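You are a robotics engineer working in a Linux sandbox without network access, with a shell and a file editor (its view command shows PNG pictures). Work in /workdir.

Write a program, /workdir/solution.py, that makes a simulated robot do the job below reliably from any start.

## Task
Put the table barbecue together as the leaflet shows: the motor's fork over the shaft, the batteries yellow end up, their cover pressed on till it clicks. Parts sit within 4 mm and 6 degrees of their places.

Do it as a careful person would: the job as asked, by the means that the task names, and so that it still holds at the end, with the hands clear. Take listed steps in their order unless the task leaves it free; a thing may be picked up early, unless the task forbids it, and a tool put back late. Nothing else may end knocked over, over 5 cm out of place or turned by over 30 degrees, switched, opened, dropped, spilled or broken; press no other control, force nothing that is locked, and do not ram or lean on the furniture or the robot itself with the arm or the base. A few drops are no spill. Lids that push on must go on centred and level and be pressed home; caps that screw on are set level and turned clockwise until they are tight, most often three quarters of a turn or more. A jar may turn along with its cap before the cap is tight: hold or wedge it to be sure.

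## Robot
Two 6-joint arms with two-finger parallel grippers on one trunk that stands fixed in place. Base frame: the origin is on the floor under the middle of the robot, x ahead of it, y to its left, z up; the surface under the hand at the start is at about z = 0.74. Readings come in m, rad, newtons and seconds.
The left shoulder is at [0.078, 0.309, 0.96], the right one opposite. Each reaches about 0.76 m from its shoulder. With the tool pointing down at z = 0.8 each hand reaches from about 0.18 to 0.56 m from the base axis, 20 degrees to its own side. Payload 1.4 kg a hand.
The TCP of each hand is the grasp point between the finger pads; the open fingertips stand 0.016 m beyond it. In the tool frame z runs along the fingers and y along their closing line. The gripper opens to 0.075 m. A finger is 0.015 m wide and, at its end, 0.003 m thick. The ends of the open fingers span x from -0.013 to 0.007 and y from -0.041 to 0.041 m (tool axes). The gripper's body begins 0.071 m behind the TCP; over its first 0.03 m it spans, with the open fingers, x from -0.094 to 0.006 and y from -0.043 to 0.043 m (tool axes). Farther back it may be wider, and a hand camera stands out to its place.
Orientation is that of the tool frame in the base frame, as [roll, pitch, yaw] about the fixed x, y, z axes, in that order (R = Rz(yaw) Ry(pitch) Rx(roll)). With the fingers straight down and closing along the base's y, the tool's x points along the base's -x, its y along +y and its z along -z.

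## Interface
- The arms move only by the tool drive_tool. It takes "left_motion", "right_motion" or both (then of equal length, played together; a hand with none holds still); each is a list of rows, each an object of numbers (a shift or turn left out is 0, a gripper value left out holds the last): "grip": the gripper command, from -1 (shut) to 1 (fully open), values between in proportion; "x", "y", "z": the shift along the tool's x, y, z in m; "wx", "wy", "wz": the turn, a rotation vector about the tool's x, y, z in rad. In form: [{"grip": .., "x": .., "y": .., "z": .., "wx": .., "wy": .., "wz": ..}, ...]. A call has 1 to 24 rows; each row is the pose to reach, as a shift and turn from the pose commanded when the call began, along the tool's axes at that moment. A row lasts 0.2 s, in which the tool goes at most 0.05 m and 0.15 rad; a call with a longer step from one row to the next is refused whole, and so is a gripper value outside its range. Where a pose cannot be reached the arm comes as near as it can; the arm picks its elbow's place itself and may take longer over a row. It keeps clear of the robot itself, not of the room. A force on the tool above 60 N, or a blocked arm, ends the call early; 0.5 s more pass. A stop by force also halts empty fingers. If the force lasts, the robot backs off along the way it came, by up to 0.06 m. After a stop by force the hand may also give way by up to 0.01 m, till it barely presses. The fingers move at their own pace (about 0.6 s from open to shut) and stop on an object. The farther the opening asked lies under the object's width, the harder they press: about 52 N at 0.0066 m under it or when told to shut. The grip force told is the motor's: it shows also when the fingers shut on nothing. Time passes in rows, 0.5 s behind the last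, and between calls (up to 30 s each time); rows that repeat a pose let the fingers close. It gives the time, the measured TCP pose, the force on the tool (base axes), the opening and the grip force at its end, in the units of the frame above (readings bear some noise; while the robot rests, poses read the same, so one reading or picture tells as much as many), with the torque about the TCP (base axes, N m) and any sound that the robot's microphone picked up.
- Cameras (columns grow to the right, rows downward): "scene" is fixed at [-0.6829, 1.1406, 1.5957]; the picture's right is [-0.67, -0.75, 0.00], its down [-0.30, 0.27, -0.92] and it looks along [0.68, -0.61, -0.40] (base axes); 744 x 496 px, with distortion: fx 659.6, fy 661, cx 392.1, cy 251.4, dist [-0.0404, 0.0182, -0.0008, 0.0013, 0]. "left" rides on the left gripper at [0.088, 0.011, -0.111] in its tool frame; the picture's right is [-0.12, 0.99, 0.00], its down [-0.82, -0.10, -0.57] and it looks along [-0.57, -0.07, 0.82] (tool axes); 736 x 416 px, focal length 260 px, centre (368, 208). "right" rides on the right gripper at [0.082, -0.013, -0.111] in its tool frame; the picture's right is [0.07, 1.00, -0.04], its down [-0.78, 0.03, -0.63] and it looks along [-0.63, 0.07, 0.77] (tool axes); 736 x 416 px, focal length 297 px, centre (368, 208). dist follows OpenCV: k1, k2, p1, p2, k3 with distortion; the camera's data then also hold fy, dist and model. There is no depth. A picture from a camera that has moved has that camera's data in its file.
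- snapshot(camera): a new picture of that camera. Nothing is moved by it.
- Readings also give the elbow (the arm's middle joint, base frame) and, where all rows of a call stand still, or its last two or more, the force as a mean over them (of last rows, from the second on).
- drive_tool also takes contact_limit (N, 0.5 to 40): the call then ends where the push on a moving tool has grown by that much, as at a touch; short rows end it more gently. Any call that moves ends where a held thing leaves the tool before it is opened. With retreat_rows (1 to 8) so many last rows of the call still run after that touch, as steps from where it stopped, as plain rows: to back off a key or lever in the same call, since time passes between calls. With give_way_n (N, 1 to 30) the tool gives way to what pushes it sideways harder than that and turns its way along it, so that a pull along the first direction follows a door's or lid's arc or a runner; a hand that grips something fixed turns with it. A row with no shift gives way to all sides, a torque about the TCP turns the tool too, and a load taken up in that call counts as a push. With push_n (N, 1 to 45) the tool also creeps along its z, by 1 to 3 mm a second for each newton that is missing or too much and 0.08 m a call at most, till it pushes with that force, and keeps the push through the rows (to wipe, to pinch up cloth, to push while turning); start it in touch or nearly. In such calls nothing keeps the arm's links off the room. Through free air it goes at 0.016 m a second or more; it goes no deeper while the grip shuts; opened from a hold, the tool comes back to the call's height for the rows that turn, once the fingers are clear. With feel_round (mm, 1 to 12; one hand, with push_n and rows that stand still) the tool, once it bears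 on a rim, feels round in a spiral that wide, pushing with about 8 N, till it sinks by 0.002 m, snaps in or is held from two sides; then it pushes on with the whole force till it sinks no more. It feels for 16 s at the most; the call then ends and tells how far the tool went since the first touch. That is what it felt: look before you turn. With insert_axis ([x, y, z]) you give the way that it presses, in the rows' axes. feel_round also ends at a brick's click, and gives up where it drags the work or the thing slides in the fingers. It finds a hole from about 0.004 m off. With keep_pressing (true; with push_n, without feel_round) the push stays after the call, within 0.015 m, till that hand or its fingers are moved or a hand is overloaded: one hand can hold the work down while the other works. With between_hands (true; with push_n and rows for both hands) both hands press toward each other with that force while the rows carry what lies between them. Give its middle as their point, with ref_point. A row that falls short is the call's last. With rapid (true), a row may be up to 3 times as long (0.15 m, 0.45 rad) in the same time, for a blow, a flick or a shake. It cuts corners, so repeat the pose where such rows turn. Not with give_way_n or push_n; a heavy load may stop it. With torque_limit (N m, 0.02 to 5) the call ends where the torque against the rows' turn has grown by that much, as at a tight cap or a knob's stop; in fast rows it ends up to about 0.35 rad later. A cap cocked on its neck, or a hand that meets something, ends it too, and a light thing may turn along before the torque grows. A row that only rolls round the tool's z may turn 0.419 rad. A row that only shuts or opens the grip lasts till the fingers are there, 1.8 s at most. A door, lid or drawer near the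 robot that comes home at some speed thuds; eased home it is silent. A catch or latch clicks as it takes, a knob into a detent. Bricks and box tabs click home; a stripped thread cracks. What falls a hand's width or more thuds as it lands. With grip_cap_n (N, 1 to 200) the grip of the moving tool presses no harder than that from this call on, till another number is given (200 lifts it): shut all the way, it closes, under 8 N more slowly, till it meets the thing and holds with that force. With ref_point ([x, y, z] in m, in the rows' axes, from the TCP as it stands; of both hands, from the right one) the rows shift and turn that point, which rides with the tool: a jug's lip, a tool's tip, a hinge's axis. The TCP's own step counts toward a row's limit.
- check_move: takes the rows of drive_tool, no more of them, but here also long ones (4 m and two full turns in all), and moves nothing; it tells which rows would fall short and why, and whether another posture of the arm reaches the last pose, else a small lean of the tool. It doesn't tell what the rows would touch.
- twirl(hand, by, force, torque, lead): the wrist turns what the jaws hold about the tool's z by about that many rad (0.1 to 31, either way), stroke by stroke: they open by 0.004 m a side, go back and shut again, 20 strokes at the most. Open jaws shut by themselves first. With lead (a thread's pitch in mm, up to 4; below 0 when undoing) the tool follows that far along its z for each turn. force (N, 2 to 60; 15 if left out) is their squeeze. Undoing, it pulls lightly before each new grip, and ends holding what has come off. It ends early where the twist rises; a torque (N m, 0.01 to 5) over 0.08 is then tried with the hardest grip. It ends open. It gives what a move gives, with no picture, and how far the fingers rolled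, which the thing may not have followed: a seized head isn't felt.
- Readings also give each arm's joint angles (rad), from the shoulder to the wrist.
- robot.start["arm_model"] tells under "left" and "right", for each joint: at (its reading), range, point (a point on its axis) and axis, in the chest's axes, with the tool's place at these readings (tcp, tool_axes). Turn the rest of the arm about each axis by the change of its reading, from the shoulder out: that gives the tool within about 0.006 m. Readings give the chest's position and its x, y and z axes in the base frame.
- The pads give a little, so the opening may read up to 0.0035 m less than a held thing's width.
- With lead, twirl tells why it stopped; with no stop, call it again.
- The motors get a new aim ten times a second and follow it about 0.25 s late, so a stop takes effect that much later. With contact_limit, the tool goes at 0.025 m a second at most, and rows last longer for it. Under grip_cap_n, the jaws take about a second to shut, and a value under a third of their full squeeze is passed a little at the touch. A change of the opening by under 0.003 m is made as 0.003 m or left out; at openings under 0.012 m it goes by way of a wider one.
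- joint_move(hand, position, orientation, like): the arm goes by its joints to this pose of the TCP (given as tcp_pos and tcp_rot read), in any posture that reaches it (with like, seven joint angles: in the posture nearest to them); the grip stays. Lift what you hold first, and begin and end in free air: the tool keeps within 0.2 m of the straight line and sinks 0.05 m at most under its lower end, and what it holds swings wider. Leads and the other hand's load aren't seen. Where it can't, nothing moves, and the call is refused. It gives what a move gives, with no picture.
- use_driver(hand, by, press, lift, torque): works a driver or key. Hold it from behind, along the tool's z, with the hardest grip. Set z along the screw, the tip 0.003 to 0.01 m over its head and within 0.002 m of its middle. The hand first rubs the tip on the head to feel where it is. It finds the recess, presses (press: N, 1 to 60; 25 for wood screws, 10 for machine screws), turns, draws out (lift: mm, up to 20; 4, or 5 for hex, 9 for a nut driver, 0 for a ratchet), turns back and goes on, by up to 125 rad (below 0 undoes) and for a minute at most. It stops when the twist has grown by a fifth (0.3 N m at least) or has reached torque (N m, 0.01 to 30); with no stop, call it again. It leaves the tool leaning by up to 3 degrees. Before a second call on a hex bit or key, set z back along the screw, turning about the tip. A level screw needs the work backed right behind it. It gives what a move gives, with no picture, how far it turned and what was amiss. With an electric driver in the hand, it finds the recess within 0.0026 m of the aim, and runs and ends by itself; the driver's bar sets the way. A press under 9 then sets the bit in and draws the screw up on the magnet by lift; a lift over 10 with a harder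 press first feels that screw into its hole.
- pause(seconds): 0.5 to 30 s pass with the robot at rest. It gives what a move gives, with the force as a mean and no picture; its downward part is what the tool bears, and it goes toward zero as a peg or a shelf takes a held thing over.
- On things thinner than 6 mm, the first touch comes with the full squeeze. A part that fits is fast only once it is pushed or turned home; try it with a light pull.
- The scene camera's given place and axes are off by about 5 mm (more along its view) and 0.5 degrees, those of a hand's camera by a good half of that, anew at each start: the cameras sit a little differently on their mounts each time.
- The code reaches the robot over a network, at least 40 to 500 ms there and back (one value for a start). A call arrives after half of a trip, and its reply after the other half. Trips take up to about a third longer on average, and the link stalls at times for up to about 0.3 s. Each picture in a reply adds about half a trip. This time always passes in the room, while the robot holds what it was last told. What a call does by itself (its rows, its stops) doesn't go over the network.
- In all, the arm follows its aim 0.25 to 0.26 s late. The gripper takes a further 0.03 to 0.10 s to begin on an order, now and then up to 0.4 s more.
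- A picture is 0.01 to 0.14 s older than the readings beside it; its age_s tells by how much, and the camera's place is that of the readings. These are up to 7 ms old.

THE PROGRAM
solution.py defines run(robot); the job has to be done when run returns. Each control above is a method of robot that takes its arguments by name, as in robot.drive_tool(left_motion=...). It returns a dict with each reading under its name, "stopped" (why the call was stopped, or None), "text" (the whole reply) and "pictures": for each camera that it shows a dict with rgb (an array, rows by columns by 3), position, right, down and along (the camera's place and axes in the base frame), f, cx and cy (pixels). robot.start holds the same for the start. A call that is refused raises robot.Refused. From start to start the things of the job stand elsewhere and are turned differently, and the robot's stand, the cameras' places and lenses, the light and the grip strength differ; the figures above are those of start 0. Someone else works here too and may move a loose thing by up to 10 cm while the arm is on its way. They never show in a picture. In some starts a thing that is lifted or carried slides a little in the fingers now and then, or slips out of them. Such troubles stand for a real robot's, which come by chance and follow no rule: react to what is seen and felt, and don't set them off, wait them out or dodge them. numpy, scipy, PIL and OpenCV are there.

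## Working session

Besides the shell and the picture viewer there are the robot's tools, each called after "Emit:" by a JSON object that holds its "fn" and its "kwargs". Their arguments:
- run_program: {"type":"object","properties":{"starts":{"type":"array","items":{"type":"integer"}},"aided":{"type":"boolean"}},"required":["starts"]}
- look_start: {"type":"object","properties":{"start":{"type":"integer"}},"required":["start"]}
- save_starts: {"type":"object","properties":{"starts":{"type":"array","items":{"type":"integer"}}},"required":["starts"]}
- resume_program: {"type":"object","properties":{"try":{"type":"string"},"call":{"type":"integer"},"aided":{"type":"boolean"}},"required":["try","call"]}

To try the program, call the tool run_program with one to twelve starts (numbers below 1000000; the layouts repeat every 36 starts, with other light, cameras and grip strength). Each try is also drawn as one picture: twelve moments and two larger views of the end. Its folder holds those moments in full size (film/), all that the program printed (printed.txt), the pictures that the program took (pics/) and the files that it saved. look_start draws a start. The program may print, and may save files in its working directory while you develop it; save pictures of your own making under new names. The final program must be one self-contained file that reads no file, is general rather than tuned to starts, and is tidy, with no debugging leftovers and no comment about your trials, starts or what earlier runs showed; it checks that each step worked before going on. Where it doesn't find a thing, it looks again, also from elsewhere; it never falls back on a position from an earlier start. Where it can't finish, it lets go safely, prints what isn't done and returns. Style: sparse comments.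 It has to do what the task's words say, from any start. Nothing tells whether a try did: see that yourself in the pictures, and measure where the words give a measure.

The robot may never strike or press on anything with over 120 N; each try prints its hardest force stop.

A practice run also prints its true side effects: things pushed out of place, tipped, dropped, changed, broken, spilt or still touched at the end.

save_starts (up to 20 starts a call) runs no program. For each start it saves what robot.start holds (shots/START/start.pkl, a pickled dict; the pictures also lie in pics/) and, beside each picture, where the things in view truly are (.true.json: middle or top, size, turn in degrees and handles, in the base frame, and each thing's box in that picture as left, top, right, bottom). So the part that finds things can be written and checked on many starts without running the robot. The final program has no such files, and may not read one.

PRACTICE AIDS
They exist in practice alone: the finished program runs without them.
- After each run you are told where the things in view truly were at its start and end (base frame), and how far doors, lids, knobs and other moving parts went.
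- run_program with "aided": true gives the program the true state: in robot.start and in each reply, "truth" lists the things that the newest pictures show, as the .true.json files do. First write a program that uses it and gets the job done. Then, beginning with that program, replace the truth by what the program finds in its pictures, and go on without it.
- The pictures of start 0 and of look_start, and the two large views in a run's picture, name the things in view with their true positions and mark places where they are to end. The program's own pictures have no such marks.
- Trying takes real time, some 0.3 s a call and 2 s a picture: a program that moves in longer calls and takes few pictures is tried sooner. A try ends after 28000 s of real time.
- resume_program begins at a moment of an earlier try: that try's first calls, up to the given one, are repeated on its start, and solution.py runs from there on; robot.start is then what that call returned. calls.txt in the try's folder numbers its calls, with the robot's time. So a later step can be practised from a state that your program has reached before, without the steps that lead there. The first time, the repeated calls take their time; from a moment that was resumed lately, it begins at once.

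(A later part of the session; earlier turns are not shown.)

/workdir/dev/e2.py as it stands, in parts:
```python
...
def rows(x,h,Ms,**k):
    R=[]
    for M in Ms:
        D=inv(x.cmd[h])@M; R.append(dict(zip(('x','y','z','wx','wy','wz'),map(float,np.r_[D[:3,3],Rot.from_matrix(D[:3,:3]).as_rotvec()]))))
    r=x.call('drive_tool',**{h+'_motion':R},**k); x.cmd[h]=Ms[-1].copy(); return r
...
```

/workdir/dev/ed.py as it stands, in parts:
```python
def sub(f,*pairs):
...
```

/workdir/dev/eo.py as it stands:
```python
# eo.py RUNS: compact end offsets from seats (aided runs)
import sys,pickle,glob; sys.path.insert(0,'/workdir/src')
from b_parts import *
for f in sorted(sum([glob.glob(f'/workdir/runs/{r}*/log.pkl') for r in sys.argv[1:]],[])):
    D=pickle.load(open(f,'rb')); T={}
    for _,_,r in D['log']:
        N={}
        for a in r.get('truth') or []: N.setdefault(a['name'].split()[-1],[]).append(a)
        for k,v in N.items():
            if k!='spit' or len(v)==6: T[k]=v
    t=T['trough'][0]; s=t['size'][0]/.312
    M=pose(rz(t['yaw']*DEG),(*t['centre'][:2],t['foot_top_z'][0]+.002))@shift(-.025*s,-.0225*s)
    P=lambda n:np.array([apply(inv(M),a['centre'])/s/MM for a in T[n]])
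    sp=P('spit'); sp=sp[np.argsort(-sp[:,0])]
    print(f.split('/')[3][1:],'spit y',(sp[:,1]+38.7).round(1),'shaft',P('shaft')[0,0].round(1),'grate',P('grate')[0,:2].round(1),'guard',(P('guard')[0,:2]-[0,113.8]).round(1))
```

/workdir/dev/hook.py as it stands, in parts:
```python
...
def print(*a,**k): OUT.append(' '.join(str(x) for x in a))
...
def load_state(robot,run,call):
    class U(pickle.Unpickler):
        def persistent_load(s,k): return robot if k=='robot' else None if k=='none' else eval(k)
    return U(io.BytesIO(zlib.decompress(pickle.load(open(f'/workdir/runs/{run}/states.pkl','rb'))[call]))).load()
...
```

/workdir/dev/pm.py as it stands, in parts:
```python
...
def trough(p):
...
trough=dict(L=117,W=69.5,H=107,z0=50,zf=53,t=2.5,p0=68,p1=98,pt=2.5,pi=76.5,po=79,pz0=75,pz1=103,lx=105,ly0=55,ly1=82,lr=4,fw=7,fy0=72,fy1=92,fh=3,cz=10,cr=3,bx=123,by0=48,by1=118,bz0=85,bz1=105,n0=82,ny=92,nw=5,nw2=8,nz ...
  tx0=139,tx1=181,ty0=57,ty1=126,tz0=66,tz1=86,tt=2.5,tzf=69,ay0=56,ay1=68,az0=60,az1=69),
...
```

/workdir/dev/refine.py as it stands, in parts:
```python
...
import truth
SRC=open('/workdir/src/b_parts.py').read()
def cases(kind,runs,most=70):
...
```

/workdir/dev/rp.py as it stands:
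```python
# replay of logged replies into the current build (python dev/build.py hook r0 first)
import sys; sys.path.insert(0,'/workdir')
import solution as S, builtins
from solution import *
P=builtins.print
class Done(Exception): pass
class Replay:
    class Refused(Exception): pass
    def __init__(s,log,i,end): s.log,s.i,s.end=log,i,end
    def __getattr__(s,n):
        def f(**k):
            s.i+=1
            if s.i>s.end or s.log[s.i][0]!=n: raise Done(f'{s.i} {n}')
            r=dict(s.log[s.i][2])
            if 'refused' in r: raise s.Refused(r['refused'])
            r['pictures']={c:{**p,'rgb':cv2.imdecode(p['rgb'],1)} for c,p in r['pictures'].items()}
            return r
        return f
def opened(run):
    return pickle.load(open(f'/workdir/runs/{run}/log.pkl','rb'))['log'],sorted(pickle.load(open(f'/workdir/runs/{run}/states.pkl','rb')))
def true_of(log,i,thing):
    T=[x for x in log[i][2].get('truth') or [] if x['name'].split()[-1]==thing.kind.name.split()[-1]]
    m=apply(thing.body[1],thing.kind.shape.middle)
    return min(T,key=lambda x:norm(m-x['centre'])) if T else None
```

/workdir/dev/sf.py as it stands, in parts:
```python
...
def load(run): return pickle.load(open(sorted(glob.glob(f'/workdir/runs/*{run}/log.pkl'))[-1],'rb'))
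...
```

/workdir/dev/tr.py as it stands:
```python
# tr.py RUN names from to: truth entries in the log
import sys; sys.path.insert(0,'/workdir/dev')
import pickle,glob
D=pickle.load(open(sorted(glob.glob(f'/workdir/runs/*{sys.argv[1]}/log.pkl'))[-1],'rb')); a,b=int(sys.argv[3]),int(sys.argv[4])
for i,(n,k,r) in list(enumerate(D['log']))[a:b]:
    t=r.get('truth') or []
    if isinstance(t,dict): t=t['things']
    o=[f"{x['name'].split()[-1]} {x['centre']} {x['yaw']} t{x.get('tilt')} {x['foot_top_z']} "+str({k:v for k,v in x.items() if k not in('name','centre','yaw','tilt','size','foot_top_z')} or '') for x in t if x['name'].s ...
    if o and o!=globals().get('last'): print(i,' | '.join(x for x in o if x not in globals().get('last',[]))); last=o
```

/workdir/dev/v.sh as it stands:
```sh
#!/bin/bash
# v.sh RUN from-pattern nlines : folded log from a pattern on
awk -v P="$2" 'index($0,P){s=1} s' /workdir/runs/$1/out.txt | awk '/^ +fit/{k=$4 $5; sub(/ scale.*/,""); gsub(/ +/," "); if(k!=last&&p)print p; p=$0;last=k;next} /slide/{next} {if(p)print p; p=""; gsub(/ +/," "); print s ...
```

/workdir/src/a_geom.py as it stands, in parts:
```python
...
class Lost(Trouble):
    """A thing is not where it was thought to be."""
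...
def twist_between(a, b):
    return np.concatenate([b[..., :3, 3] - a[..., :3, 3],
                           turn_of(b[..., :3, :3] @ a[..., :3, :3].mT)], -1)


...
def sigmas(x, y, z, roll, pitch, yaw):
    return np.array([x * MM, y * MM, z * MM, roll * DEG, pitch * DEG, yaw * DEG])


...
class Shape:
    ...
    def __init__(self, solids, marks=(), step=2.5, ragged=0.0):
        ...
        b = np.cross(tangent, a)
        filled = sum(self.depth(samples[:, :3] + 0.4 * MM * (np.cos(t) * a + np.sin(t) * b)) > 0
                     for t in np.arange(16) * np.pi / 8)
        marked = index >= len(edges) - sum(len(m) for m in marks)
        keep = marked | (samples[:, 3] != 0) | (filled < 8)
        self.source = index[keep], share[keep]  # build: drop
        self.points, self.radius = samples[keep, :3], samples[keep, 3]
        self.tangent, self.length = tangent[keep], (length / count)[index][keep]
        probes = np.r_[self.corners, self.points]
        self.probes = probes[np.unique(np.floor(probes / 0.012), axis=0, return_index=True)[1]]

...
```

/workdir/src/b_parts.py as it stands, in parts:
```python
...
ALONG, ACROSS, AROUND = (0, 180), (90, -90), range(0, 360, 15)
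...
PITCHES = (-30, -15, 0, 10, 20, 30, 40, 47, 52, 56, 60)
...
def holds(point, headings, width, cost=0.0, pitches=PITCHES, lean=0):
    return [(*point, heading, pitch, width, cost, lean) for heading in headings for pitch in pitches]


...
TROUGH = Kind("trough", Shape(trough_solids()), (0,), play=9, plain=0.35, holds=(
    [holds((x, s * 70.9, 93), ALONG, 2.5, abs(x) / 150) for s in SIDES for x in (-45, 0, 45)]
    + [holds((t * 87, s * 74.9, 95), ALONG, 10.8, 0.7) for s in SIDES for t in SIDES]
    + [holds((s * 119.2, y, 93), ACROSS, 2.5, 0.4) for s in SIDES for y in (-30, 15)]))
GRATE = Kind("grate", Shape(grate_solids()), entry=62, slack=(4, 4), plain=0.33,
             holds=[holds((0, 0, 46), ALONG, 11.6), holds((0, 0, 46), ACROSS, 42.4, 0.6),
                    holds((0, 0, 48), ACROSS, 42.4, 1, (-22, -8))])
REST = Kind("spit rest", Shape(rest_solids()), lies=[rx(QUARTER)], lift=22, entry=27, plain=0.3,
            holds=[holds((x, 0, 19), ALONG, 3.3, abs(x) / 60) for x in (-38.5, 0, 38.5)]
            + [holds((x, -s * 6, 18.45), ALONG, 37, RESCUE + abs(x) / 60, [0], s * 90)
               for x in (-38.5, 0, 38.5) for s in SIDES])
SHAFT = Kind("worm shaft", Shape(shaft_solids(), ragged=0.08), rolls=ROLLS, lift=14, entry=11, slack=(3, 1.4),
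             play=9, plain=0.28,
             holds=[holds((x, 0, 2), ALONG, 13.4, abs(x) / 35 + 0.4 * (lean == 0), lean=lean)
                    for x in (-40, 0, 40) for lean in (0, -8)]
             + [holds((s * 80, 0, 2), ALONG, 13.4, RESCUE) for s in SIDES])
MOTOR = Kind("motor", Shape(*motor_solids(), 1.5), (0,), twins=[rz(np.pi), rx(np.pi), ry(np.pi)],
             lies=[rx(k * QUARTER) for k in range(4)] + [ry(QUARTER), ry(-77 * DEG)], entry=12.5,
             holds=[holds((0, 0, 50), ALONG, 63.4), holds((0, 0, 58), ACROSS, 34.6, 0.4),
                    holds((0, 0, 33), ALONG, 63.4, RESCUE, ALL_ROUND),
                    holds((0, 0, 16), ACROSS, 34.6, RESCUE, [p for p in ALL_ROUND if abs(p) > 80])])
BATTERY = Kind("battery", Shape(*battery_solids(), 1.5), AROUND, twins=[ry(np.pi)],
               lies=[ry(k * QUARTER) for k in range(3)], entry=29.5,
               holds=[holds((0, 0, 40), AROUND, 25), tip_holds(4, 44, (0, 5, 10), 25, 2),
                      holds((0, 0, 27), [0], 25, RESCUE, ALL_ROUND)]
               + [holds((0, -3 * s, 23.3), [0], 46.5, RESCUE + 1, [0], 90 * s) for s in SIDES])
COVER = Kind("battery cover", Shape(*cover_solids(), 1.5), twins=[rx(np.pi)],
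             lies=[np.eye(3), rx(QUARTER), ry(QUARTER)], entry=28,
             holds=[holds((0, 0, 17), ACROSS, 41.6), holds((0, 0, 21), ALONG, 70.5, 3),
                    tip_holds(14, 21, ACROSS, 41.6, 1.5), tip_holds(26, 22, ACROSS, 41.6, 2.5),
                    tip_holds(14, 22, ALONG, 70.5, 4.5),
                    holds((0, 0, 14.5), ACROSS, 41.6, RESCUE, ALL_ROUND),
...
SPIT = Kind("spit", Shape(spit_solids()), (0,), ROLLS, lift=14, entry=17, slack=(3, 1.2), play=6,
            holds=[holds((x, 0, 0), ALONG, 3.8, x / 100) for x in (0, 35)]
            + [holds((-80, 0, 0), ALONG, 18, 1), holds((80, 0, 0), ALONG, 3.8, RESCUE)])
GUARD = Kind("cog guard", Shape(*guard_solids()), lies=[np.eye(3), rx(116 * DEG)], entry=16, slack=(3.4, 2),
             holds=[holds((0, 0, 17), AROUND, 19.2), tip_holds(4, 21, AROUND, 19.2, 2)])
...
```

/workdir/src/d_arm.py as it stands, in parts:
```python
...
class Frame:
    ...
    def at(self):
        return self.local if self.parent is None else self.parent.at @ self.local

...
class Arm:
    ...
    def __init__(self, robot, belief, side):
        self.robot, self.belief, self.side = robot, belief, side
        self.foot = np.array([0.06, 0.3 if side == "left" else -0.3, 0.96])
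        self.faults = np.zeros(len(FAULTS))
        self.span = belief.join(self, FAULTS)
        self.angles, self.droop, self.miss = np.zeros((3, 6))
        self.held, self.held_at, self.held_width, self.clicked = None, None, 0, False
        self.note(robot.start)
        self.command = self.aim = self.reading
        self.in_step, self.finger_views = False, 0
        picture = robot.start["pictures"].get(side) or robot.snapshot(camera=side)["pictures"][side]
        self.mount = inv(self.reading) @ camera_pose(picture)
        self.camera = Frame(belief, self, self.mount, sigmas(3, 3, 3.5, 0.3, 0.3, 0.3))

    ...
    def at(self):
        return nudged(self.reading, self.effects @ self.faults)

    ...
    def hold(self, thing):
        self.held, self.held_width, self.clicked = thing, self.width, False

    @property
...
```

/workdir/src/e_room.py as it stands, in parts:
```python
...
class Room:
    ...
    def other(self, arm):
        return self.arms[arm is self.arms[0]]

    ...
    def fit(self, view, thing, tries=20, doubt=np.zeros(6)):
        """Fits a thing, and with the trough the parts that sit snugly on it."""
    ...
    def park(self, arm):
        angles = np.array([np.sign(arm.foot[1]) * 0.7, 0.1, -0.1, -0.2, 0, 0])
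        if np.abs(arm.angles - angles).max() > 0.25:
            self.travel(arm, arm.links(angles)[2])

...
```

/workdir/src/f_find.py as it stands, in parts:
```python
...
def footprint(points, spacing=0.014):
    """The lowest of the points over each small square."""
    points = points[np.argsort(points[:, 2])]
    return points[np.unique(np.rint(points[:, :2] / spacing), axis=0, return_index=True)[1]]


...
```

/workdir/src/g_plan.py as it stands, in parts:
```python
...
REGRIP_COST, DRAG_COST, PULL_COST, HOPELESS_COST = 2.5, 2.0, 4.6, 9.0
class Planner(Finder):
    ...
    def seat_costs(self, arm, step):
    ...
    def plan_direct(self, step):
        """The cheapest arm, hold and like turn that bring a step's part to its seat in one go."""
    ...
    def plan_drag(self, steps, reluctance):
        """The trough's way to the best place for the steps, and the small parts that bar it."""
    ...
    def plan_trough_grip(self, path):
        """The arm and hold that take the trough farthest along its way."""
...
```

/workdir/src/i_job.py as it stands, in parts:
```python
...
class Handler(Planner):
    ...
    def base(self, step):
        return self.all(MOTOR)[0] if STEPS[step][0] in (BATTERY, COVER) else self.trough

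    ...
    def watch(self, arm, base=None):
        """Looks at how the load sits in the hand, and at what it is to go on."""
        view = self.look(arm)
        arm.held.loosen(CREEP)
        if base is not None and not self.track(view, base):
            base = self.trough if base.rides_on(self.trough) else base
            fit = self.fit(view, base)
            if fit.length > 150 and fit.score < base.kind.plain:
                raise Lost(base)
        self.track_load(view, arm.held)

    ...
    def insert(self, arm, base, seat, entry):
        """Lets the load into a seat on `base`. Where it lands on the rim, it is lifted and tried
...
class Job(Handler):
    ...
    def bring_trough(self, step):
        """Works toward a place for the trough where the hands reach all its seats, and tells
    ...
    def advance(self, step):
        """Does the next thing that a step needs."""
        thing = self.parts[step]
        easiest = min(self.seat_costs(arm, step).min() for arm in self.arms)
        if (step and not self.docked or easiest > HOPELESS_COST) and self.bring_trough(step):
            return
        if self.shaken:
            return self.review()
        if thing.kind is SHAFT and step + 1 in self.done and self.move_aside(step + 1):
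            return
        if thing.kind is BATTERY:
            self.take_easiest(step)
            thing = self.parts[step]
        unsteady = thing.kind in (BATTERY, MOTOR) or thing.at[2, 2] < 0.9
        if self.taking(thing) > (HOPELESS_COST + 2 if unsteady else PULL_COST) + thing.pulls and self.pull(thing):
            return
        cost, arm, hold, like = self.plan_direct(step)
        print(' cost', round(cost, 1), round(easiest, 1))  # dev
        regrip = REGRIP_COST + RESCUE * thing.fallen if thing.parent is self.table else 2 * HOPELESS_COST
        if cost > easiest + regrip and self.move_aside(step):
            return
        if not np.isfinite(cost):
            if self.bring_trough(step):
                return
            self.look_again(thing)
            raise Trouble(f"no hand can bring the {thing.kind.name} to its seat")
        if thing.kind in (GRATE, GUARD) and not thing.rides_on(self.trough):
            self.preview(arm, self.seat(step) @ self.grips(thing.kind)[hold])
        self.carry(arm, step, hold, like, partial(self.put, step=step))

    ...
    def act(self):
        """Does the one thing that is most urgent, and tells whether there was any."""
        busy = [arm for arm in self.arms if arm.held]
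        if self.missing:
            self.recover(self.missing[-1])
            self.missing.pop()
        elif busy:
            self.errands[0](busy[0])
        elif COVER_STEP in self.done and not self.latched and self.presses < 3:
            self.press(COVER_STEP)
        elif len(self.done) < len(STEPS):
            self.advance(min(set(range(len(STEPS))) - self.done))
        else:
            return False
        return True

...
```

```bash
cd /workdir && sed -n 120,258p src/c_view.py; grep -n "def \|park" src/f_find.py
```

```text
            + (image[y + 1, x] * (1 - u) + image[y + 1, x + 1] * u) * v)


def thinned(index, most):
    step = max(1.0, len(index) / most)
    return index[np.arange(0, len(index) - 0.5, step).astype(int)], step


def visible_edges(view, shape, at, scale, others=(), most=500):
    """Indices and places of the shape's edge points that nothing hides."""
    eye = apply(inv(at), view.eye) / scale
    points = shape.outline(eye)
    index, sparse = thinned(np.nonzero(view.shows(apply(at, points * scale)))[0], 4 * most)
    index = index[~shape.hides(eye, points[index])]
    for other, other_at in others:
        into = inv(other_at)
        start, ends = apply(into, view.eye), apply(into @ at, points[index] * scale)
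        near = norm(np.cross(unit(ends - start), other.middle - start), axis=1) < other.extent
        if near.any():
            near[near] = other.hides(start, ends[near], 0.4 * MM)
            index = index[~near]
    index, sparser = thinned(index, most)
    return index, points[index] * scale, shape.length[index] * scale * sparse * sparser


def match(view, poses, points, tangents, lengths, width):
    """For many poses at once: the edge points' misses in pixels, slopes, weights and lengths."""
    if view.nearest is None:
        view.find_edges()
    seen = inv(view.camera) @ poses
    axes = seen[:, :3, :3].transpose(0, 2, 1)
    arm, tangent = points @ axes, tangents @ axes
    p = arm + seen[:, None, :3, 3]
    depth = np.maximum(p[..., 2:], 0.01)
    flat = p[..., :2] / depth
    along = tangent[..., :2] - flat * tangent[..., 2:]
    stretch = np.hypot(along[..., 0], along[..., 1]) + 1e-9
    nx, ny = -along[..., 1] / stretch, along[..., 0] / stretch
    pixels = view.f * flat + view.centre
    direction = np.rint(np.arctan2(ny, nx) * BINS / np.pi).astype(int) % BINS
    found = view.nearest[(direction, *view.index(pixels))]
    gap = view.edge[found] - pixels
    miss = gap[..., 0] * nx + gap[..., 1] * ny
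    aside = gap[..., 0] * ny - gap[..., 1] * nx
    weight = view.strength[found] * np.exp(-0.5 * ((miss / width) ** 2 + (aside / (width + 1)) ** 2))
    zoom = view.f / depth[..., 0]
    push = np.stack([nx, ny, -nx * flat[..., 0] - ny * flat[..., 1]], -1) * zoom[..., None]
    slope = np.concatenate([push, np.cross(arm, push)], -1) @ both(view.camera[:3, :3]).T
    return miss, slope, weight, lengths * stretch * zoom


class Fit:
    """A fitted pose, how well the picture fixes it, and the share of its edges that were found."""

    def __init__(self, at, information=np.zeros((6, 6)), pull=np.zeros(6), score=0.0, length=0.0):
        self.at, self.information, self.pull = at, information, pull
        self.score, self.length, self.evidence = score, length, (score - 0.25) * length

    def over(self, score):
        return bool(self.length > 50 and self.score > score)


PER_PIXEL = 0.15
SCATTER = np.random.default_rng(0).normal(size=(600, 6)).clip(-2.2, 2.2)
SCATTER[0] = 0


def fit_shape(view, shape, guess, spread, scale, others=(), tries=60):
    """Fits the shape's edges from many starts around a guess whose covariance is `spread`."""
    spread = spread + np.eye(6) * 1e-10
    prior = block_diag(inv(spread), 1)  # a seventh value swells the round solids
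    twists = np.c_[SCATTER[:tries] @ np.linalg.cholesky(spread).T, np.zeros(tries)]
    stages = [(130, (5, 4, 3, 2, 1.5)), (300, (1.5, 1.2, 1)), (700, (1, 0.8, 0.7, 0.7))]
    at = guess
    for (most, widths), keep in zip(stages, (max(4, tries // 8), 1, 1)):
        index, points, lengths = visible_edges(view, shape, at, scale, others, most)
        if len(index) < 8:
            return Fit(guess)
        swell = shape.ragged * (points - shape.points[index] * scale)
        for width in widths:
            poses = nudged(guess, twists[:, :6])
            miss, slope, weight, length = match(view, poses, points + twists[:, 6:, None] * swell,
                                                shape.tangent[index], lengths, width)
            slope = np.dstack([slope, (slope[..., :3] @ poses[:, :3, :3] * swell).sum(-1)])
            weighted = (slope * (weight * length * PER_PIXEL / max(1, width) ** 2)[..., None])
            information = weighted.mT @ slope
            pull = (weighted * miss[..., None]).sum(1)
            score = (weight * length).sum(1) / length.sum(1)
            merit = (score * np.clip(np.median(length.sum(1)) / 12, 12, 60)
                     - 0.25 * ((twists @ prior) * twists).sum(1))
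            twists = twists + np.linalg.solve(information + prior,
                                              (pull - twists @ prior)[..., None])[..., 0]
        order = np.argsort(-merit)[:keep]
        best = order[0]
        twists, at = twists[order], poses[best]
    known = np.c_[information[best], pull[best]]
    known = known[:6] - np.outer(known[:6, 6], known[6]) / (known[6, 6] + 1)
    return Fit(at, known[:, :6], known[:, 7], score[best], length[best].sum())


ASPECTS = unit(np.array([p for p in product(range(-2, 3), repeat=3) if 2 in np.abs(p)]))


@cache
def sketch(shape, aspect):
    """A few edge points and their directions, spread evenly over the shape as seen from one side."""
    eye = shape.middle + 0.45 * ASPECTS[aspect]
    points = shape.outline(eye)
    lengths = shape.length * norm(np.cross(shape.tangent, ASPECTS[aspect]), axis=1)
    along = np.cumsum(lengths * ~shape.hides(eye, points))
    index = np.searchsorted(along, along[-1] * (np.arange(48) + 0.5) / 48)
    return np.float32(points[index].T), np.float32(shape.tangent[index].T)


def sweep(view, unexplained, shape, poses, scale):
    """For a great many poses: how much speaks for each, and the share of it that is in sight."""
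    if view.hints is None:
        view.find_hints()
    middles = apply(poses, shape.middle[None] * scale)[:, 0]
    pixels, depth = view.project(middles)
    inside = np.nonzero((depth > 0.1) & (np.abs(pixels - view.centre) < view.centre + 20).all(1))[0]
    seen = np.float32(inv(view.camera) @ poses[inside])[:, :3]
    aspects = (((view.eye - middles[inside])[:, None] @ poses[inside, :3, :3])[:, 0] @ ASPECTS.T).argmax(1)
    result = np.zeros((2, len(poses)))
    for aspect in np.unique(aspects):
        points, tangents = sketch(shape, aspect)
        group = np.nonzero(aspects == aspect)[0]
        for some in np.array_split(group, len(group) // 2000 + 1):
            axes = seen[some, :, :3].reshape(-1, 3)
            p = (axes @ (points * np.float32(scale))).reshape(len(some), 3, -1) + seen[some, :, 3:]
            t = (axes @ tangents).reshape(p.shape)
            flat = p[:, :2] / np.maximum(p[:, 2:], 0.01)
            along = t[:, :2] - flat * t[:, 2:]
            direction = np.rint(np.arctan2(along[:, 0], -along[:, 1]) * (BINS / np.pi)).astype(int)
            row, col = view.index(view.f * flat.mT + np.float32(view.centre))
            counts = unexplained[row, col]
            hints = view.hints[direction % BINS, row // 2, col // 2]
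            result[:, inside[some]] = (hints * counts).mean(1) / 100, counts.mean(1)
    return result
9:def cells(points):
14:def patch(image, points, value):
18:def least_on(image, poses, points):
26:def footprint(points, spacing=0.014):
40:def distinct(poses, merits, shape, count):
53:    def look_round(self, aside=0.0):
57:            self.park(self.other(arm))
64:    def look_at(self, target, distance, sides=(0.8, -0.8)):
67:        self.park(self.other(arm))
71:    def unexplained(self, view, known):
80:    def places(self, kind, lie=np.eye(4), centre=(0, 0), radius=2.0, heights=0):
91:    def lying(self, lie):
94:    def landings(self, kind, centre, radius):
112:    def candidates(self, views, known, shape, batches, doubt, count):
116:        def merits(poses):
121:        def net(poses):
138:    def trial_fit(self, view, shape, at, doubt, tries):
145:    def appraise(self, views, shape, at, doubt, tries=20):
154:    def occupied(self, kind, at):
159:    def find(self, views, kind, shape, poses, fallen=False, likely=()):
174:    def confirm(self, views, thing, tries=40):
185:    def find_trough(self, views):
198:    def find_leaflet(self, views):
210:    def find_new(self, views, kind, fallen=False):
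224:    def survey(self):
239:    def search(self, thing, likely):
```

```bash
cd /workdir && sed -n 9,70p src/f_find.py; sed -n 224,275p src/f_find.py; cat > /tmp/q4.py <<'EOF'
import sys,time; sys.path.insert(0,'/workdir/dev')
from rp import *
run='037_start179'
job=load_state(None,run,192)
for t in job.things:
    if t.kind in (BATTERY,MOTOR,COVER): P(t.kind.name,t.at[:3,3].round(3))
P(len(GRATE.shape.probes))
o=footprint(GRATE.shape.probes); P(np.unique((o[np.abs(o[:,1])<.04,0]*1000).round()))
EOF
python /tmp/q4.py; python dev/tr.py 037_start179 motor | cut -c1-80 | awk '{k=$3 $4; if(k!=p)print; p=k}'; grep -h -o "grate:[lr][0-9]*@[0-9-]*" runs/03[0-7]_start*/printed.txt | sed 's/.*@//' | sort -n | uniq -c | tr '\n' ' '; grep -l "grate:[lr][0-9]*@\(52\|56\|60\)" runs/0[23]*_start*/printed.txt | while read f; do echo $f $(tail -1 $f | grep -o "grate:[lr][0-9]*@\(52\|56\|60\).\{60\}" | head -1); done
```

```text
def cells(points):
    whole = np.rint((points[..., :2] - MAP_CORNER) / CELL).astype(np.int32)
    return whole.clip(0, np.subtract(MAP_SIZE, 1))


def patch(image, points, value):
    cv2.fillConvexPoly(image, cv2.convexHull(cells(points)[:, ::-1].astype(np.int32)), value)


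def least_on(image, poses, points):
    """For each pose, the map's least value under the points."""
    least = np.full(len(poses), np.inf)
    for point in points:
        least = np.minimum(least, image[tuple(cells(poses[:, :2, :3] @ point + poses[:, :2, 3]).T)])
    return least


def footprint(points, spacing=0.014):
    """The lowest of the points over each small square."""
    points = points[np.argsort(points[:, 2])]
    return points[np.unique(np.rint(points[:, :2] / spacing), axis=0, return_index=True)[1]]


# ---------------------------------------------------------------- finding things

KIT = (TROUGH, SPIT_RACK, GRATE, REST_RACK, LEAFLETS[0], MOTOR, GUARD, CRADLE, COVER, BATTERY, BATTERY)
LOOKOUTS = np.array([(-0.75, 0.1, -0.1, -0.12, 0, 0), (-0.65, 0.12, -0.1, -0.1, 0, 1.8),
                     (-0.35, 0.62, -0.75, -0.15, 0, 0), (-0.05, -0.03, 0.2, -0.08, 0, 0),
                     (0.3, 0.62, -0.75, -0.15, 0, 0), (0.85, 0.12, -0.1, -0.1, 0, -1.75)])


def distinct(poses, merits, shape, count):
    """The best of the poses, leaving out those that are much like a better one."""
    poses, chosen = poses[np.argsort(-merits)], []
    while len(poses) and len(chosen) < count:
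        chosen.append(poses[0].copy())
        poses = poses[norm(poses[:, :3, 3] - poses[0, :3, 3], axis=1)
                      + shape.extent * norm(poses[:, :3, :3] - poses[0, :3, :3], axis=(1, 2)) > 0.022]
    return np.array(chosen)


class Finder(Room):
    """Searches pictures for things whose places are not known."""

    def look_round(self, aside=0.0):
        """Pictures of the whole table, from both hands and the scene camera."""
        views = []
        for arm in self.arms:
            self.park(self.other(arm))
            mirror = np.sign(arm.foot[1])
            for angles in (LOOKOUTS + [0, 0, 0, 0, 0, aside]) * [mirror, 1, 1, 1, 1, mirror]:
                self.travel(arm, arm.links(angles)[2], None if arm.held else 0.004)
                views.append(self.look(arm))
        return views + [self.look()]

    def look_at(self, target, distance, sides=(0.8, -0.8)):
        """Pictures of a place from several sides, by the hand that is nearer or empty."""
        arm = min(self.arms, key=lambda one: norm(target - one.foot) + 0.2 * bool(one.held))
        self.park(self.other(arm))
        radial = np.arctan2(*(target - arm.foot)[1::-1])
        return [self.visit(arm, target, radial + side, 1.0, distance) for side in sides]

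    def survey(self):
        """Finds the whole kit. Where a thing does not show, it looks again from elsewhere."""
        for arm in self.arms:
            self.look(arm)
        views, asides = self.look_round(), [0.2, -0.2]
        for kind in KIT:
            while not (self.find_new(views, kind)
                       or not asides and len(kind.lies) > 1 and self.find_new(views, kind, True)):
                if not asides and kind in LEAFLETS:
                    break
                if not asides:
                    raise Trouble(f"the {kind.name} is not to be found")
                note(f'again:{kind.name}')  # dev
                views = views[-13:] + self.look_round(asides.pop())

    def search(self, thing, likely):
        """Looks for a thing around where it was, and then all over the table."""
        group, kind = [t for t in self.things if t.rides_on(thing)], thing.kind
        shape, centre = self.whole(thing, [t for t in group if t is not thing]), thing.at[:3, 3]
        centre = np.r_[centre[:2], self.level + 0.03]
        for arm in self.arms:
            if arm.at[2, 3] < self.level + 0.2:
                self.travel(arm, self.within_reach(arm, shift(z=self.level + 0.21 - arm.at[2, 3]) @ arm.at))
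        self.things = [t for t in self.things if t not in group]
        self.unknown = kind.shape.high[2] * (not thing.fallen)
        try:
            views = self.look_at(centre, 0.32, (0.8, 0, -0.8))
            for radius, margin in ((0.22, 0.08), (2, 0), (2, -0.04)):
                finds = []
                for fallen in {thing.fallen, thing.fallen or len(kind.lies) > 1}:
                    poses = (self.landings(kind, centre, min(radius, 0.6)) if fallen
                             else self.places(kind, centre=centre, radius=radius))
                    finds.append((*self.find(views, kind, shape, poses, fallen, likely), fallen))
                score, at, fallen = max(finds, key=lambda found: found[0] - 0.1 * found[2])
                if score > kind.plain + margin:
                    thing.fallen = fallen
                    break
                views = views[:3] + self.look_round(0.2 * (len(views) > 3))
            else:
                raise Trouble(f"the {kind.name} is not to be found")
        finally:
            self.things, self.unknown = self.things + group, 0.0
        note(f'found{(twist_between(thing.at, at) / sigmas(1, 1, 1, 1, 1, 1)).round().astype(int)}')  # dev
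        thing.attach(self.table, at, STANDING + PUSHED + 2 * JOLTED * thing.fallen)
        self.confirm(views, thing)
        if thing.fallen:
            thing.loosen(JOLTED)
            self.confirm(self.look_at(thing.at[:3, 3], 0.2), thing, 200)
        if kind in (SHAFT, SPIT):
            thing.local = thing.local @ pose(rx(-np.arctan2(*thing.at[2, 1:3])))
        elif kind is BATTERY and abs(thing.at[2, 2]) < 0.9:
            thing.local = thing.local @ pose(rz(np.arctan2(*thing.at[2, 1::-1])))
motor [ 0.46 -0.1   0.74]
battery cover [ 0.68 -0.29  0.74]
battery [0.47 0.08 0.74]
battery [ 0.4  -0.22  0.74]
144
[-114.  -45.  -16.   -5.   16.   40.  108.]
      3 -15       1 -8      10 0      20 10      11 20      14 30      12 40       5 47       1 52       1 56       2 60 runs/023_start39/printed.txt grate:r21@60 x c c c drag:r14/14>-167 ? grate:l15@20 c rest:r37@20 ? res
runs/024_start40/printed.txt grate:r9@56 x x slid3 x c aside motor:r13@0 drag:r12/16>-135 drag:l6/6>
runs/028_start29/printed.txt grate:l10@60 [grate LOST #101] grate:l28@40 [grate LOST #109] grate:l32@
runs/028_start32/printed.txt grate:l8@52 x c grate:l9@56 [grate LOST #87] grate:l10@60 [grate LOST #
runs/029_start35/printed.txt grate:r10@60 slid1 x x x c c aside motor:r14@10 drag:r10/20>-174 drag:r1
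runs/032_start148/printed.txt grate:r9@56 slid12 slid2 swivel24 slid1 x x swivel24 x x x x x c swivel
runs/037_start176/printed.txt grate:l8@52 x x slid5 c c c drag:l10/26>-171 drag:l17/17>-165 grate:l14
runs/037_start179/printed.txt grate:r10@60 slid4 [trough LOST #54] found[-5 1 0 0 0 0] [trough LOTraceback (most recent call last):
  File "/workdir/dev/tr.py", line 4, in <module>
    D=pickle.load(open(sorted(glob.glob(f'/workdir/runs/*{sys.argv[1]}/log.pkl'))[-1],'rb')); a,b=int(sys.argv[3]),int(sys.argv[4])
                                                                                                      ~~~~~~~~^^^
IndexError: list index out of range
```

```bash
cd /workdir && cat > /tmp/e.py <<'EOF'
import sys; sys.path.insert(0,'/workdir/dev')
from ed import sub
sub('src/a_geom.py',
'''        probes = np.r_[self.corners, self.points]
''','''        inner = [(hull + k * hull.mean(0)) / (1 + k) for hull in self.hulls for k in (1, 20)]
        probes = np.concatenate([self.corners, self.points] + inner)
''')
sub('src/b_parts.py',
'''             holds=[holds((0, 0, 46), ALONG, 11.6), holds((0, 0, 46), ACROSS, 42.4, 0.6),
                    holds((0, 0, 48), ACROSS, 42.4, 1, (-22, -8))])
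''','''             holds=[holds((0, 0, 46), [heading], width, cost + max(0, pitch - 42) / 4, [pitch])
                    for headings, width, cost in ((ALONG, 11.6, 0), (ACROSS, 42.4, 0.6))
                    for heading in headings for pitch in PITCHES]
             + [holds((0, 0, 48), ACROSS, 42.4, 1, (-22, -8))])
''')
sub('src/i_job.py',
'''        if (step and not self.docked or easiest > HOPELESS_COST) and self.bring_trough(step):
''','''        remote = easiest > HOPELESS_COST if self.docked else step or easiest > DRAG_COST
        if remote and self.bring_trough(step):
''')
EOF
python /tmp/e.py; python dev/build.py hook r0; cat > /tmp/q5.py <<'EOF'
import sys,time,glob,os; sys.path.insert(0,'/workdir/dev')
from rp import *
P([(k.name,len(k.shape.probes)) for k in (TROUGH,GRATE,REST,SHAFT,MOTOR,BATTERY,COVER,SPIT,GUARD)])
L={}
for d in sorted(glob.glob('runs/03[0-7]_start*')):
    if os.path.exists(d+'/states.pkl') and os.path.getsize(d+'/calls.txt')>3000: L[int(d.split('start')[1])%36]=os.path.basename(d)
P(sorted(L))
for l,run in sorted(L.items()):
    st=sorted(pickle.load(open(f'runs/{run}/states.pkl','rb')))
    job=load_state(None,run,st[0])
    if job.done: continue
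    e=min(job.seat_costs(a,0).min() for a in job.arms)
    c,arm,h,_=job.plan_direct(0); s=f'{l} {run} x={job.trough.at[0,3]:.2f} easiest {e:.1f} direct {c:.1f} {arm.side[0]}{h}@{GRATE.holds.rows[h,4]:.0f}'
    if e>DRAG_COST:
        path,bar=job.plan_drag([0],DRAG_COST)
        g=job.plan_trough_grip(path) if len(path)>1 else None
        s+=f' | path {len(path)} {(twist_between(path[0],path[-1])/sigmas(1,1,1,1,1,1))[[0,1,5]].round()} {[b.kind.name for b in bar]} grip {g and (g[0].side[0],int(TROUGH.holds.rows[g[1],4]),int(g[2]))}'
        job.trough.local=inv(job.table.at)@path[-1]; job.things=[t for t in job.things if t not in bar]
        c,arm,h,_=job.plan_direct(0); s+=f' -> {c:.1f} {arm.side[0]}{h}@{GRATE.holds.rows[h,4]:.0f}'
    if e>1.2 or c>2: P(s)
EOF
python /tmp/q5.py
```

```text
2766 lines
[('trough', 478), ('grate', 192), ('spit rest', 184), ('worm shaft', 54), ('motor', 76), ('battery', 36), ('battery cover', 48), ('spit', 88), ('cog guard', 76)]
[0, 1, 2, 3, 4, 5, 6, 7, 8, 9, 10, 11, 12, 13, 14, 15, 16, 17, 18, 19, 20, 21, 22, 23, 24, 25, 26, 27, 28, 29, 30, 31, 32, 33, 34, 35]
0 037_start180 x=0.66 easiest 3.9 direct 3.9 r18@47 | path 8 [-90.  18.  54.] [] grip ('r', 47, 8) -> 1.0 r17@40
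3 032_start147 x=0.66 easiest 5.6 direct inf l0@-30 | path 4 [-54. -36.  18.] [] grip ('r', 47, 4) -> 1.0 r17@40
4 032_start148 x=0.67 easiest 4.1 direct 4.1 r7@47 | path 11 [-126.  162.  -36.] [] grip ('r', 30, 11) -> 0.6 l5@30
5 032_start149 x=0.55 easiest 1.6 direct 1.6 l28@40
8 032_start152 x=0.54 easiest 1.6 direct 1.6 l28@40
13 035_start157 x=0.71 easiest inf direct inf l0@-30 | path 8 [-126.   72.  -36.] [] grip ('r', 40, 8) -> 1.0 l6@40
16 035_start160 x=0.59 easiest 1.4 direct 1.4 r6@40
20 036_start164 x=0.41 easiest 0.0 direct inf l0@-30
26 035_start170 x=0.42 easiest 0.0 direct inf l0@-30
29 036_start173 x=0.56 easiest 1.9 direct 1.9 l28@40
32 037_start176 x=0.65 easiest 5.0 direct 5.0 l8@52 | path 5 [-36.  72.  -9.] [] grip ('l', 47, 5) -> 1.0 l6@40
35 037_start179 x=0.66 easiest 5.5 direct 5.5 r8@52 | path 16 [ -90.  -90. -108.] [] grip ('r', 40, 8) -> 0.6 r16@30
```

```bash
cd /workdir && cat > /tmp/e.py <<'EOF'
import sys; sys.path.insert(0,'/workdir/dev')
from ed import sub
sub('src/i_job.py',
'''        """Looks at how the load sits in the hand, and at what it is to go on."""
''','''        """Looks at how the load sits in the hand, and at what it is to go on. If that has been
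        found again twice and still does not show, it is the load that hides it."""
''',
'''            if fit.length > 150 and fit.score < base.kind.plain:
                raise Lost(base)
''','''            if fit.length > 150 and fit.score < base.kind.plain and arm.alarms < 2:
                arm.alarms += 1
                raise Lost(base)
''',
'''        elif busy:
''','''        elif busy:
            self.park(self.other(busy[0]))
''',
'''        for arm in self.arms:
            for chore in''','''        for arm in sorted(self.arms, key=lambda one: bool(one.held)):
            for chore in''')
sub('src/d_arm.py',
'''        self.held, self.held_at, self.held_width, self.clicked = None, None, 0, False
''','''        self.held, self.held_at, self.held_width, self.alarms, self.clicked = None, None, 0, 0, False
''',
'''        self.held, self.held_width, self.clicked = thing, self.width, False
''','''        self.held, self.held_width, self.alarms, self.clicked = thing, self.width, 0, False
''')
EOF
python /tmp/e.py; python dev/build.py hook r0; python dev/eo.py 037; W=150 X="fit\|down" dev/v.sh 037_start174 "NOTE cover" 40
```

```text
2769 lines
37_start174 spit y [3.3 2.7 1.8 3.1 2.5 1.3] shaft 1.0 grate [-0.6 -0.2] guard [0.2 1.3]
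37_start175 spit y [ 1.9  0.1  1.2 -0.4  1.1  2.1] shaft 0.0 grate [0.3 0.1] guard [ 0.1 -0.7]
37_start176 spit y [1.5 0.7 1.4 0.9 1.  2. ] shaft 1.6 grate [ 0.6 -0.6] guard [-1.7 -0.4]
37_start178 spit y [ 1.1  0.8  1.4  2.1  2.6 -1.8] shaft 1.5 grate [-0.2  0.2] guard [-0.  -0.1]
37_start179 spit y [215.4 257.1 298.4 340.1 381.3 422.1] shaft -122.1 grate [-290.8    2.4] guard [ -76.1 -679.5]
37_start180 spit y [2.3 1.4 1.3 1.1 2.  0.9] shaft -0.0 grate [0.6 0.7] guard [-1.4 -0.5]
37_start181 spit y [0.8 1.8 2.1 2.2 3.2 1.9] shaft 0.7 grate [ 0.3 -0. ] guard [0.  0.6]
37_start187 spit y [1.9 1.  1.1 2.2 2.3 1.5] shaft -0.6 grate [ 0.9 -1.4] guard [-0.7 -0.4]
NOTE cover:r8@52 332
 width 0.04 miss [ 0.35 0.38 0.51 0.14 -0.1 -0.03]
 offset [-0.21 0.3 -0.09 -0.04 0.17 -0.01]
STATE 342
 over [-0. -0.] [-0.31 -0.15 39.34 0.16 -0. -0.34] miss [-0.09 0.42 0.04 -0.01 -0.11 -0.35] [-0.4 -0.6 1.9]
 over [-0. -0.] [ 0.23 -0.1 34.96 0.07 0.28 -0.32] miss [-0.18 -0.24 0.66 0.27 -0.11 -0.32] [ 0.6 -0.6 0.6]
 over [-0. -0.] [-0.48 -0.28 31.11 0.08 0.27 -0.21] miss [-0.19 0.48 0.79 0.26 -0.13 -0.2 ] [0.4 0.2 0.7]
NOTE x 357
 over [0.4 0.4] [-0.11 0.33 13.98 0.29 0.03 -0.16] miss [-0.05 0.56 -0.03 -0.03 -0.27 -0.17] [-1. -0.5 0. ]
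 over [0.4 0.4] [ 0.15 -0.44 10.03 0.23 0.06 -0.12] miss [-0.86 0.48 0.02 0.01 -0.23 -0.12] [0.7 0.3 1. ]
NOTE x 362
 over [0.4 0.8] [ 0.04 0.96 14.77 0.11 0.33 0.18] miss [ 0.16 0.2 0.81 0.29 -0.2 0.19] [-0.2 0.9 0.6]
 over [0.4 0.8] [ 0.48 0.01 10.26 -0.14 0.06 0.03] miss [-0.74 0.11 0.27 0.1 0.13 0.04] [-1. -0.9 0.3]
NOTE x 368
 over [-0. 1.2] [ 0.18 0.6 14.69 0.17 -0.2 0.12] miss [-0.69 0.07 0.67 -0.24 -0.12 0.11] [-0.1 0.7 0.3]
 over [-0. 1.2] [ 0.71 1.24 9.94 0.17 -0.21 0.06] miss [-0.19 -0.6 -0.06 -0.24 -0.11 0.05] [ 0.1 -0.4 1.5]
NOTE x 373
 over [-0.8 0.8] [-0.39 0.17 14. -0.16 -0.12 -0.19] miss [-0.65 -0.17 -0.01 -0.06 0.19 -0.2 ] [ 0.6 -0.3 0.9]
 over [-0.8 0.8] [-0.56 0.31 9.96 -0.16 -0.13 -0.19] miss [-0.47 -0.04 -0.04 -0.07 0.19 -0.2 ] [-0.7 -0.6 1.9]
NOTE x 379
 over [ 1.2 -0.8] [ 1.66 -0.88 13.17 0.17 -0.14 -0.02] miss [-0.25 -0.36 -0.83 -0.17 -0.13 -0.03] [1.3 1.2 0.3]
 over [ 1.2 -0.8] [ 1.5 -0.83 10.45 0.16 -0.08 -0.05] miss [-0.18 -0.23 0.44 -0.11 -0.13 -0.05] [ 0.3 -0.4 1.1]
 lowered [ 0.6 -1.3 1.6 0.2 0.2 -0. ]
 end battery cover [True] [ 0.4 -1.7 0.9 -1.4 -0. 0.2]
STATE 390
 press 6 [-0.15 -1.1 -7.45 -0.08 -0.39 -0.12] [2.6 2.1 8.8] trough [0.395, -0.053, 0.81] -105 t0 | cover [0.431, -0.199, 0.874] -104 t0
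 !! 398 drive_tool {'heard': 'snap'}
 press 14 [-0.54 -1.2 -9.27 -0.06 -0.57 -0.18] [ 2.5 2.4 15.3] trough [0.395, -0.053, 0.81] -105 t0 | cover [0.431, -0.199, 0.873] -104 t0
NOTE press14! 399
 end battery cover [True] [ 0.6 -0.3 -0.3 -0.1 -0.1 0.1]
STATE 404
 end grate [True, True] [-0.2 -1.1 1.3 0.3 -0. 0.1]
 end spit rest [True, True] [-0.3 -0.6 -0.2 0.3 0. 0.2]
 end spit rest [True, True] [-0.4 -0.2 -0.3 0. 0. 0. ]
 end battery cover [None, True] [ 0.6 -0.2 -0.1 0. 0.1 0.3]
STATE 409
 cost 0.2 0.0
NOTE spit:l4@20 410
 width 0.0036 miss [-0.82 0.65 0.36 0.29 0.05 0.17]
 offset [-0.17 -0.7 -0.2 0.26 0. -0.31]
```

```bash
cd /workdir && W=150 X="down\|over" dev/v.sh 037_start178 "NOTE spit:l6@40" 50
```

```text
NOTE spit:l6@40 601
 fit 3837 pic 602 rack of the spits 0.74/2830 d [-0.7 -1.2 -0.9 -0.1 0.2 -0.2]
 fit 3839 pic 602 spit 0.63/441 d [ 0.2 0.3 -0.6 0. -0.1 0.1]
 fit 3841 pic 605 rack of the spits 0.72/2773 d [ 0.2 -0.5 -0.1 -0. 0.1 -0.1]
 fit 3843 pic 605 spit 0.64/428 d [ 2.9 0.2 -1.3 0. -0.3 0.3]
 width 0.004 miss [-0.14 -0.23 0.64 -0.03 0.12 -0.1 ]
 offset [1.07 0.26 0.09 0.24 0.13 0.29]
 fit 3844 pic 608 spit 0.61/115 d [ 0.2 -0.1 0.3 -0. 0.1 0.3]
 !! 609 drive_tool {'stopped in row 4 (left hand)': 'the held thing left the tool; the commanded pose is now the measured one'}
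NOTE [the spit is not where it should be #610] 610
STATE 609
 find spit [417.61 359.3 756.05] [0.91 0.71 0.91 0.71 0.85 0.65 0.74 0.62] [0.65 0.21 0.71]
NOTE found[-5 -2 21 0 -1 0] 619
 fit 3845 pic 618 spit 0.72/574 d [-0.1 -0.5 -1.4 -0. -0.4 0.2]
 fit 3846 pic 616 spit 0.69/491 d [ 0. 1.4 0.5 -0.2 0.2 -0.3]
 fit 3847 pic 614 spit 0.74/500 d [ 0. 0.4 0.5 -0.6 0.5 -0.4]
 fit 3848 pic 620 spit 0.73/630 d [-0.1 0. -0.8 -0.2 -0.8 -0.7]
 fit 3849 pic 622 spit 0.70/617 d [-0.2 -2.4 1.7 0.6 0.7 0.4]
STATE 622
 fit 3851 pic 626 trough 0.55/3879 d [-1.3 1.5 0.5 0.1 0. 0.8]
 fit 3853 pic 628 trough 0.62/3992 d [ 0.4 -0.1 -0.2 0.1 -0.1 0. ]
 fit 3855 pic 626 trough 0.55/3857 d [-0.9 1. 0.5 0.1 0. 0.2]
 fit 3857 pic 626 motor 0.47/86 d [-0.7 0. 0.1 -0.1 -0.1 0.1]
 fit 3859 pic 628 trough 0.60/3936 d [ 0.7 -0.2 -0.2 0.1 -0.1 -0.1]
 fit 3860 pic 628 motor 0.00/0 d [0. 0. 0. 0. 0. 0.]
 fit 3878 pic 626 trough 0.55/3858 d [-0.5 0.8 0.5 0.1 -0. 0.2]
 fit 3880 pic 628 trough 0.61/3958 d [ 0.7 -0.5 -0.2 0. -0.1 -0.2]
 fit 3882 pic 626 spit 0.61/541 d [-1.1 -0.7 0.2 0.1 -0.3 -0.1]
 fit 3884 pic 628 spit 0.58/1208 d [-0. -0. -0.4 -1.1 -2.8 -0.7]
 fit 3889 pic 626 spit 0.60/541 d [-1.1 -0.7 0.4 0.8 -0.1 0.6]
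 fit 3894 pic 628 spit 0.59/1210 d [-0. 0. 0. 0. -0. -0.]
 fit 3895 pic 626 spit 0.61/541 d [-1.2 -0.6 -0. 0.1 -0. -0.1]
 fit 3896 pic 628 spit 0.56/1204 d [ 1.1 -0.2 -0.7 -0.5 0. -0.3]
 end spit [True, True] [ 1. -0.1 -0.1 0. -0.2 -0.3]
 fit 3898 pic 626 trough 0.56/3889 d [-0.5 0.9 0.5 0.1 0. 0.2]
 fit 3900 pic 628 trough 0.61/3977 d [ 0.7 -0.4 -0.2 0. -0.1 -0.2]
 fit 3902 pic 626 spit 0.54/549 d [-1. -0.5 -0.1 0. -0.5 -0.1]
 fit 3904 pic 628 spit 0.59/983 d [ 0.3 -0.1 -0.2 -0.8 1.2 -0.7]
 fit 3909 pic 626 spit 0.54/546 d [-1.2 -0.6 0. 0.8 -0.1 0.6]
 fit 3914 pic 628 spit 0.60/983 d [-0. -0. 0. 0. 0. -0.]
 fit 3915 pic 626 spit 0.54/547 d [-1. -0.4 -0.2 0.1 -0. -0.1]
 fit 3916 pic 628 spit 0.59/971 d [ 1.3 -0.9 -0.6 -0.4 0. -0.1]
 end spit [True, True] [ 0.8 -0.4 -0.1 -0. -0.2 -0.1]
 fit 3918 pic 626 trough 0.56/3899 d [-0.4 1. 0.5 0.1 -0. 0.1]
 fit 3920 pic 628 trough 0.62/3969 d [ 0.7 -0.3 -0.2 0. -0.1 -0.2]
 fit 3922 pic 626 spit 0.50/556 d [-0.2 -0.9 -0.1 -0. -0.6 -0.1]
 fit 3924 pic 628 spit 0.56/813 d [ 0.6 -0.6 -0. -0.9 0.3 -1. ]
 fit 3929 pic 626 spit 0.50/556 d [-0.8 -0.6 -0. 0.8 -0.1 0.9]
 fit 3934 pic 628 spit 0.56/813 d [ 0. 0. -0. -0. 0. -0.]
 fit 3935 pic 626 spit 0.51/556 d [-0.2 -0.7 -0.3 0.1 -0. -0. ]
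```

```bash
cd /workdir && W=150 X="down\|over\|trough" dev/v.sh 037_start178 "NOTE spit:l48@20" 30; python - <<'EOF'
import pickle
L=pickle.load(open('/workdir/runs/037_start178/log.pkl','rb'))['log']
last=None
for i in list(range(600,len(L))):
    T=[x for x in L[i][2].get('truth') or [] if x['name']=='cogged spit' and (x['centre'][1]>0.2 or x['centre'][0]>0.465)]
    s=str([(x['centre'],x['yaw']) for x in T])
    if T and s!=last: print(i,L[i][0][:5],s); last=s
EOF
```

```text
NOTE spit:l48@20 629
 fit 3976 pic 632 spit 0.70/542 d [ 2.9 0.2 -0.9 -0.2 0.3 0.1]
 fit 3978 pic 635 spit 0.71/551 d [ 1.1 1.6 -0.6 -0.4 0. 0.2]
 width 0.0166 miss [-0.51 0.38 0.31 0.15 0.26 0.03]
 offset [ 0.87 -0.87 0.28 0.18 -0.12 -0.02]
 fit 3979 pic 638 spit 0.64/396 d [ 0.2 -0.1 0.2 -0. 0.3 0.2]
 fit 4014 pic 640 spit 0.68/401 d [ 0.3 -0.1 -0.2 -0. 0.1 -0.1]
STATE 641
 fit 4051 pic 644 spit 0.63/410 d [-0. 0.2 0.1 0.1 -0. -0. ]
 fit 4088 pic 646 spit 0.64/406 d [-0. 0.1 0.2 -0.1 0. -0. ]
 fit 4125 pic 654 spit 0.63/388 d [ 0.1 0.2 -0. 0.1 -0. 0. ]
 lowered [-0.5 1. 1.8 0.1 -0.2 -0.2]
 fit 4133 pic 659 spit 0.73/541 d [ 1. 1.2 -1.1 -0.1 0. 0. ]
 end spit [True] [-1.2 1.4 -0.5 -0. -0.1 -0. ]
STATE 659
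 fit 4141 pic 662 motor 0.41/84 d [-0.5 -0.1 0.1 -0.1 -0. 0.1]
 fit 4144 pic 664 motor 0.00/0 d [0. 0. 0. 0. 0. 0.]
 fit 4166 pic 662 spit 0.64/553 d [-0.7 -1. 0.3 -0.1 -0.1 0. ]
 fit 4168 pic 664 spit 0.55/1210 d [ 0.2 0.3 0.1 -0.9 -1.2 -0.7]
 fit 4173 pic 662 spit 0.64/559 d [-1. -1. -0.1 0.6 -0. 0.7]
 fit 4178 pic 664 spit 0.55/1205 d [ 0. 0. -0. -0. -0. -0.]
 fit 4179 pic 662 spit 0.63/551 d [-0.9 -0.6 -0.1 0. -0. -0.1]
 fit 4180 pic 664 spit 0.53/1206 d [ 1.1 -0. -0.2 -0.4 0. -0.4]
 end spit [True, True] [ 1.3 -0.1 -0. 0. -0.2 -0.3]
 fit 4186 pic 662 spit 0.53/551 d [-1. 0.1 -0.8 0.1 -0.2 -0.2]
 fit 4188 pic 664 spit 0.59/981 d [ 0.2 0.4 0.3 -0.8 1.2 -0.7]
 fit 4193 pic 662 spit 0.53/549 d [-1. -0.9 -0.4 0.8 -0.1 0.5]
 fit 4198 pic 664 spit 0.59/981 d [ 0. -0. -0. 0. 0. 0.]
 fit 4199 pic 662 spit 0.52/554 d [-0.9 -0.3 -0.3 0. -0. -0.2]
 fit 4200 pic 664 spit 0.59/978 d [ 1.2 -0.5 -0.1 -0.3 0. -0. ]
600 snaps [([0.421, 0.362, 0.756], -82.0)]
609 drive [([0.417, 0.362, 0.756], -82.0)]
639 drive [([0.411, 0.361, 0.777], -81.0)]
641 drive [([0.415, 0.361, 0.781], -81.0)]
642 drive [([0.501, 0.09, 0.953], -166.0)]
643 drive [([0.48, 0.027, 0.901], 176.0)]
645 drive [([0.481, 0.025, 0.896], 175.0)]
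647 drive [([0.482, 0.022, 0.892], 175.0)]
648 drive [([0.482, 0.023, 0.888], 175.0)]
649 drive [([0.483, 0.024, 0.883], 175.0)]
650 drive [([0.482, 0.024, 0.878], 175.0)]
651 drive [([0.482, 0.024, 0.875], 175.0)]
652 drive [([0.482, 0.024, 0.872], 175.0)]
653 drive [([0.482, 0.024, 0.869], 175.0)]
655 drive [([0.482, 0.024, 0.866], 175.0)]
```

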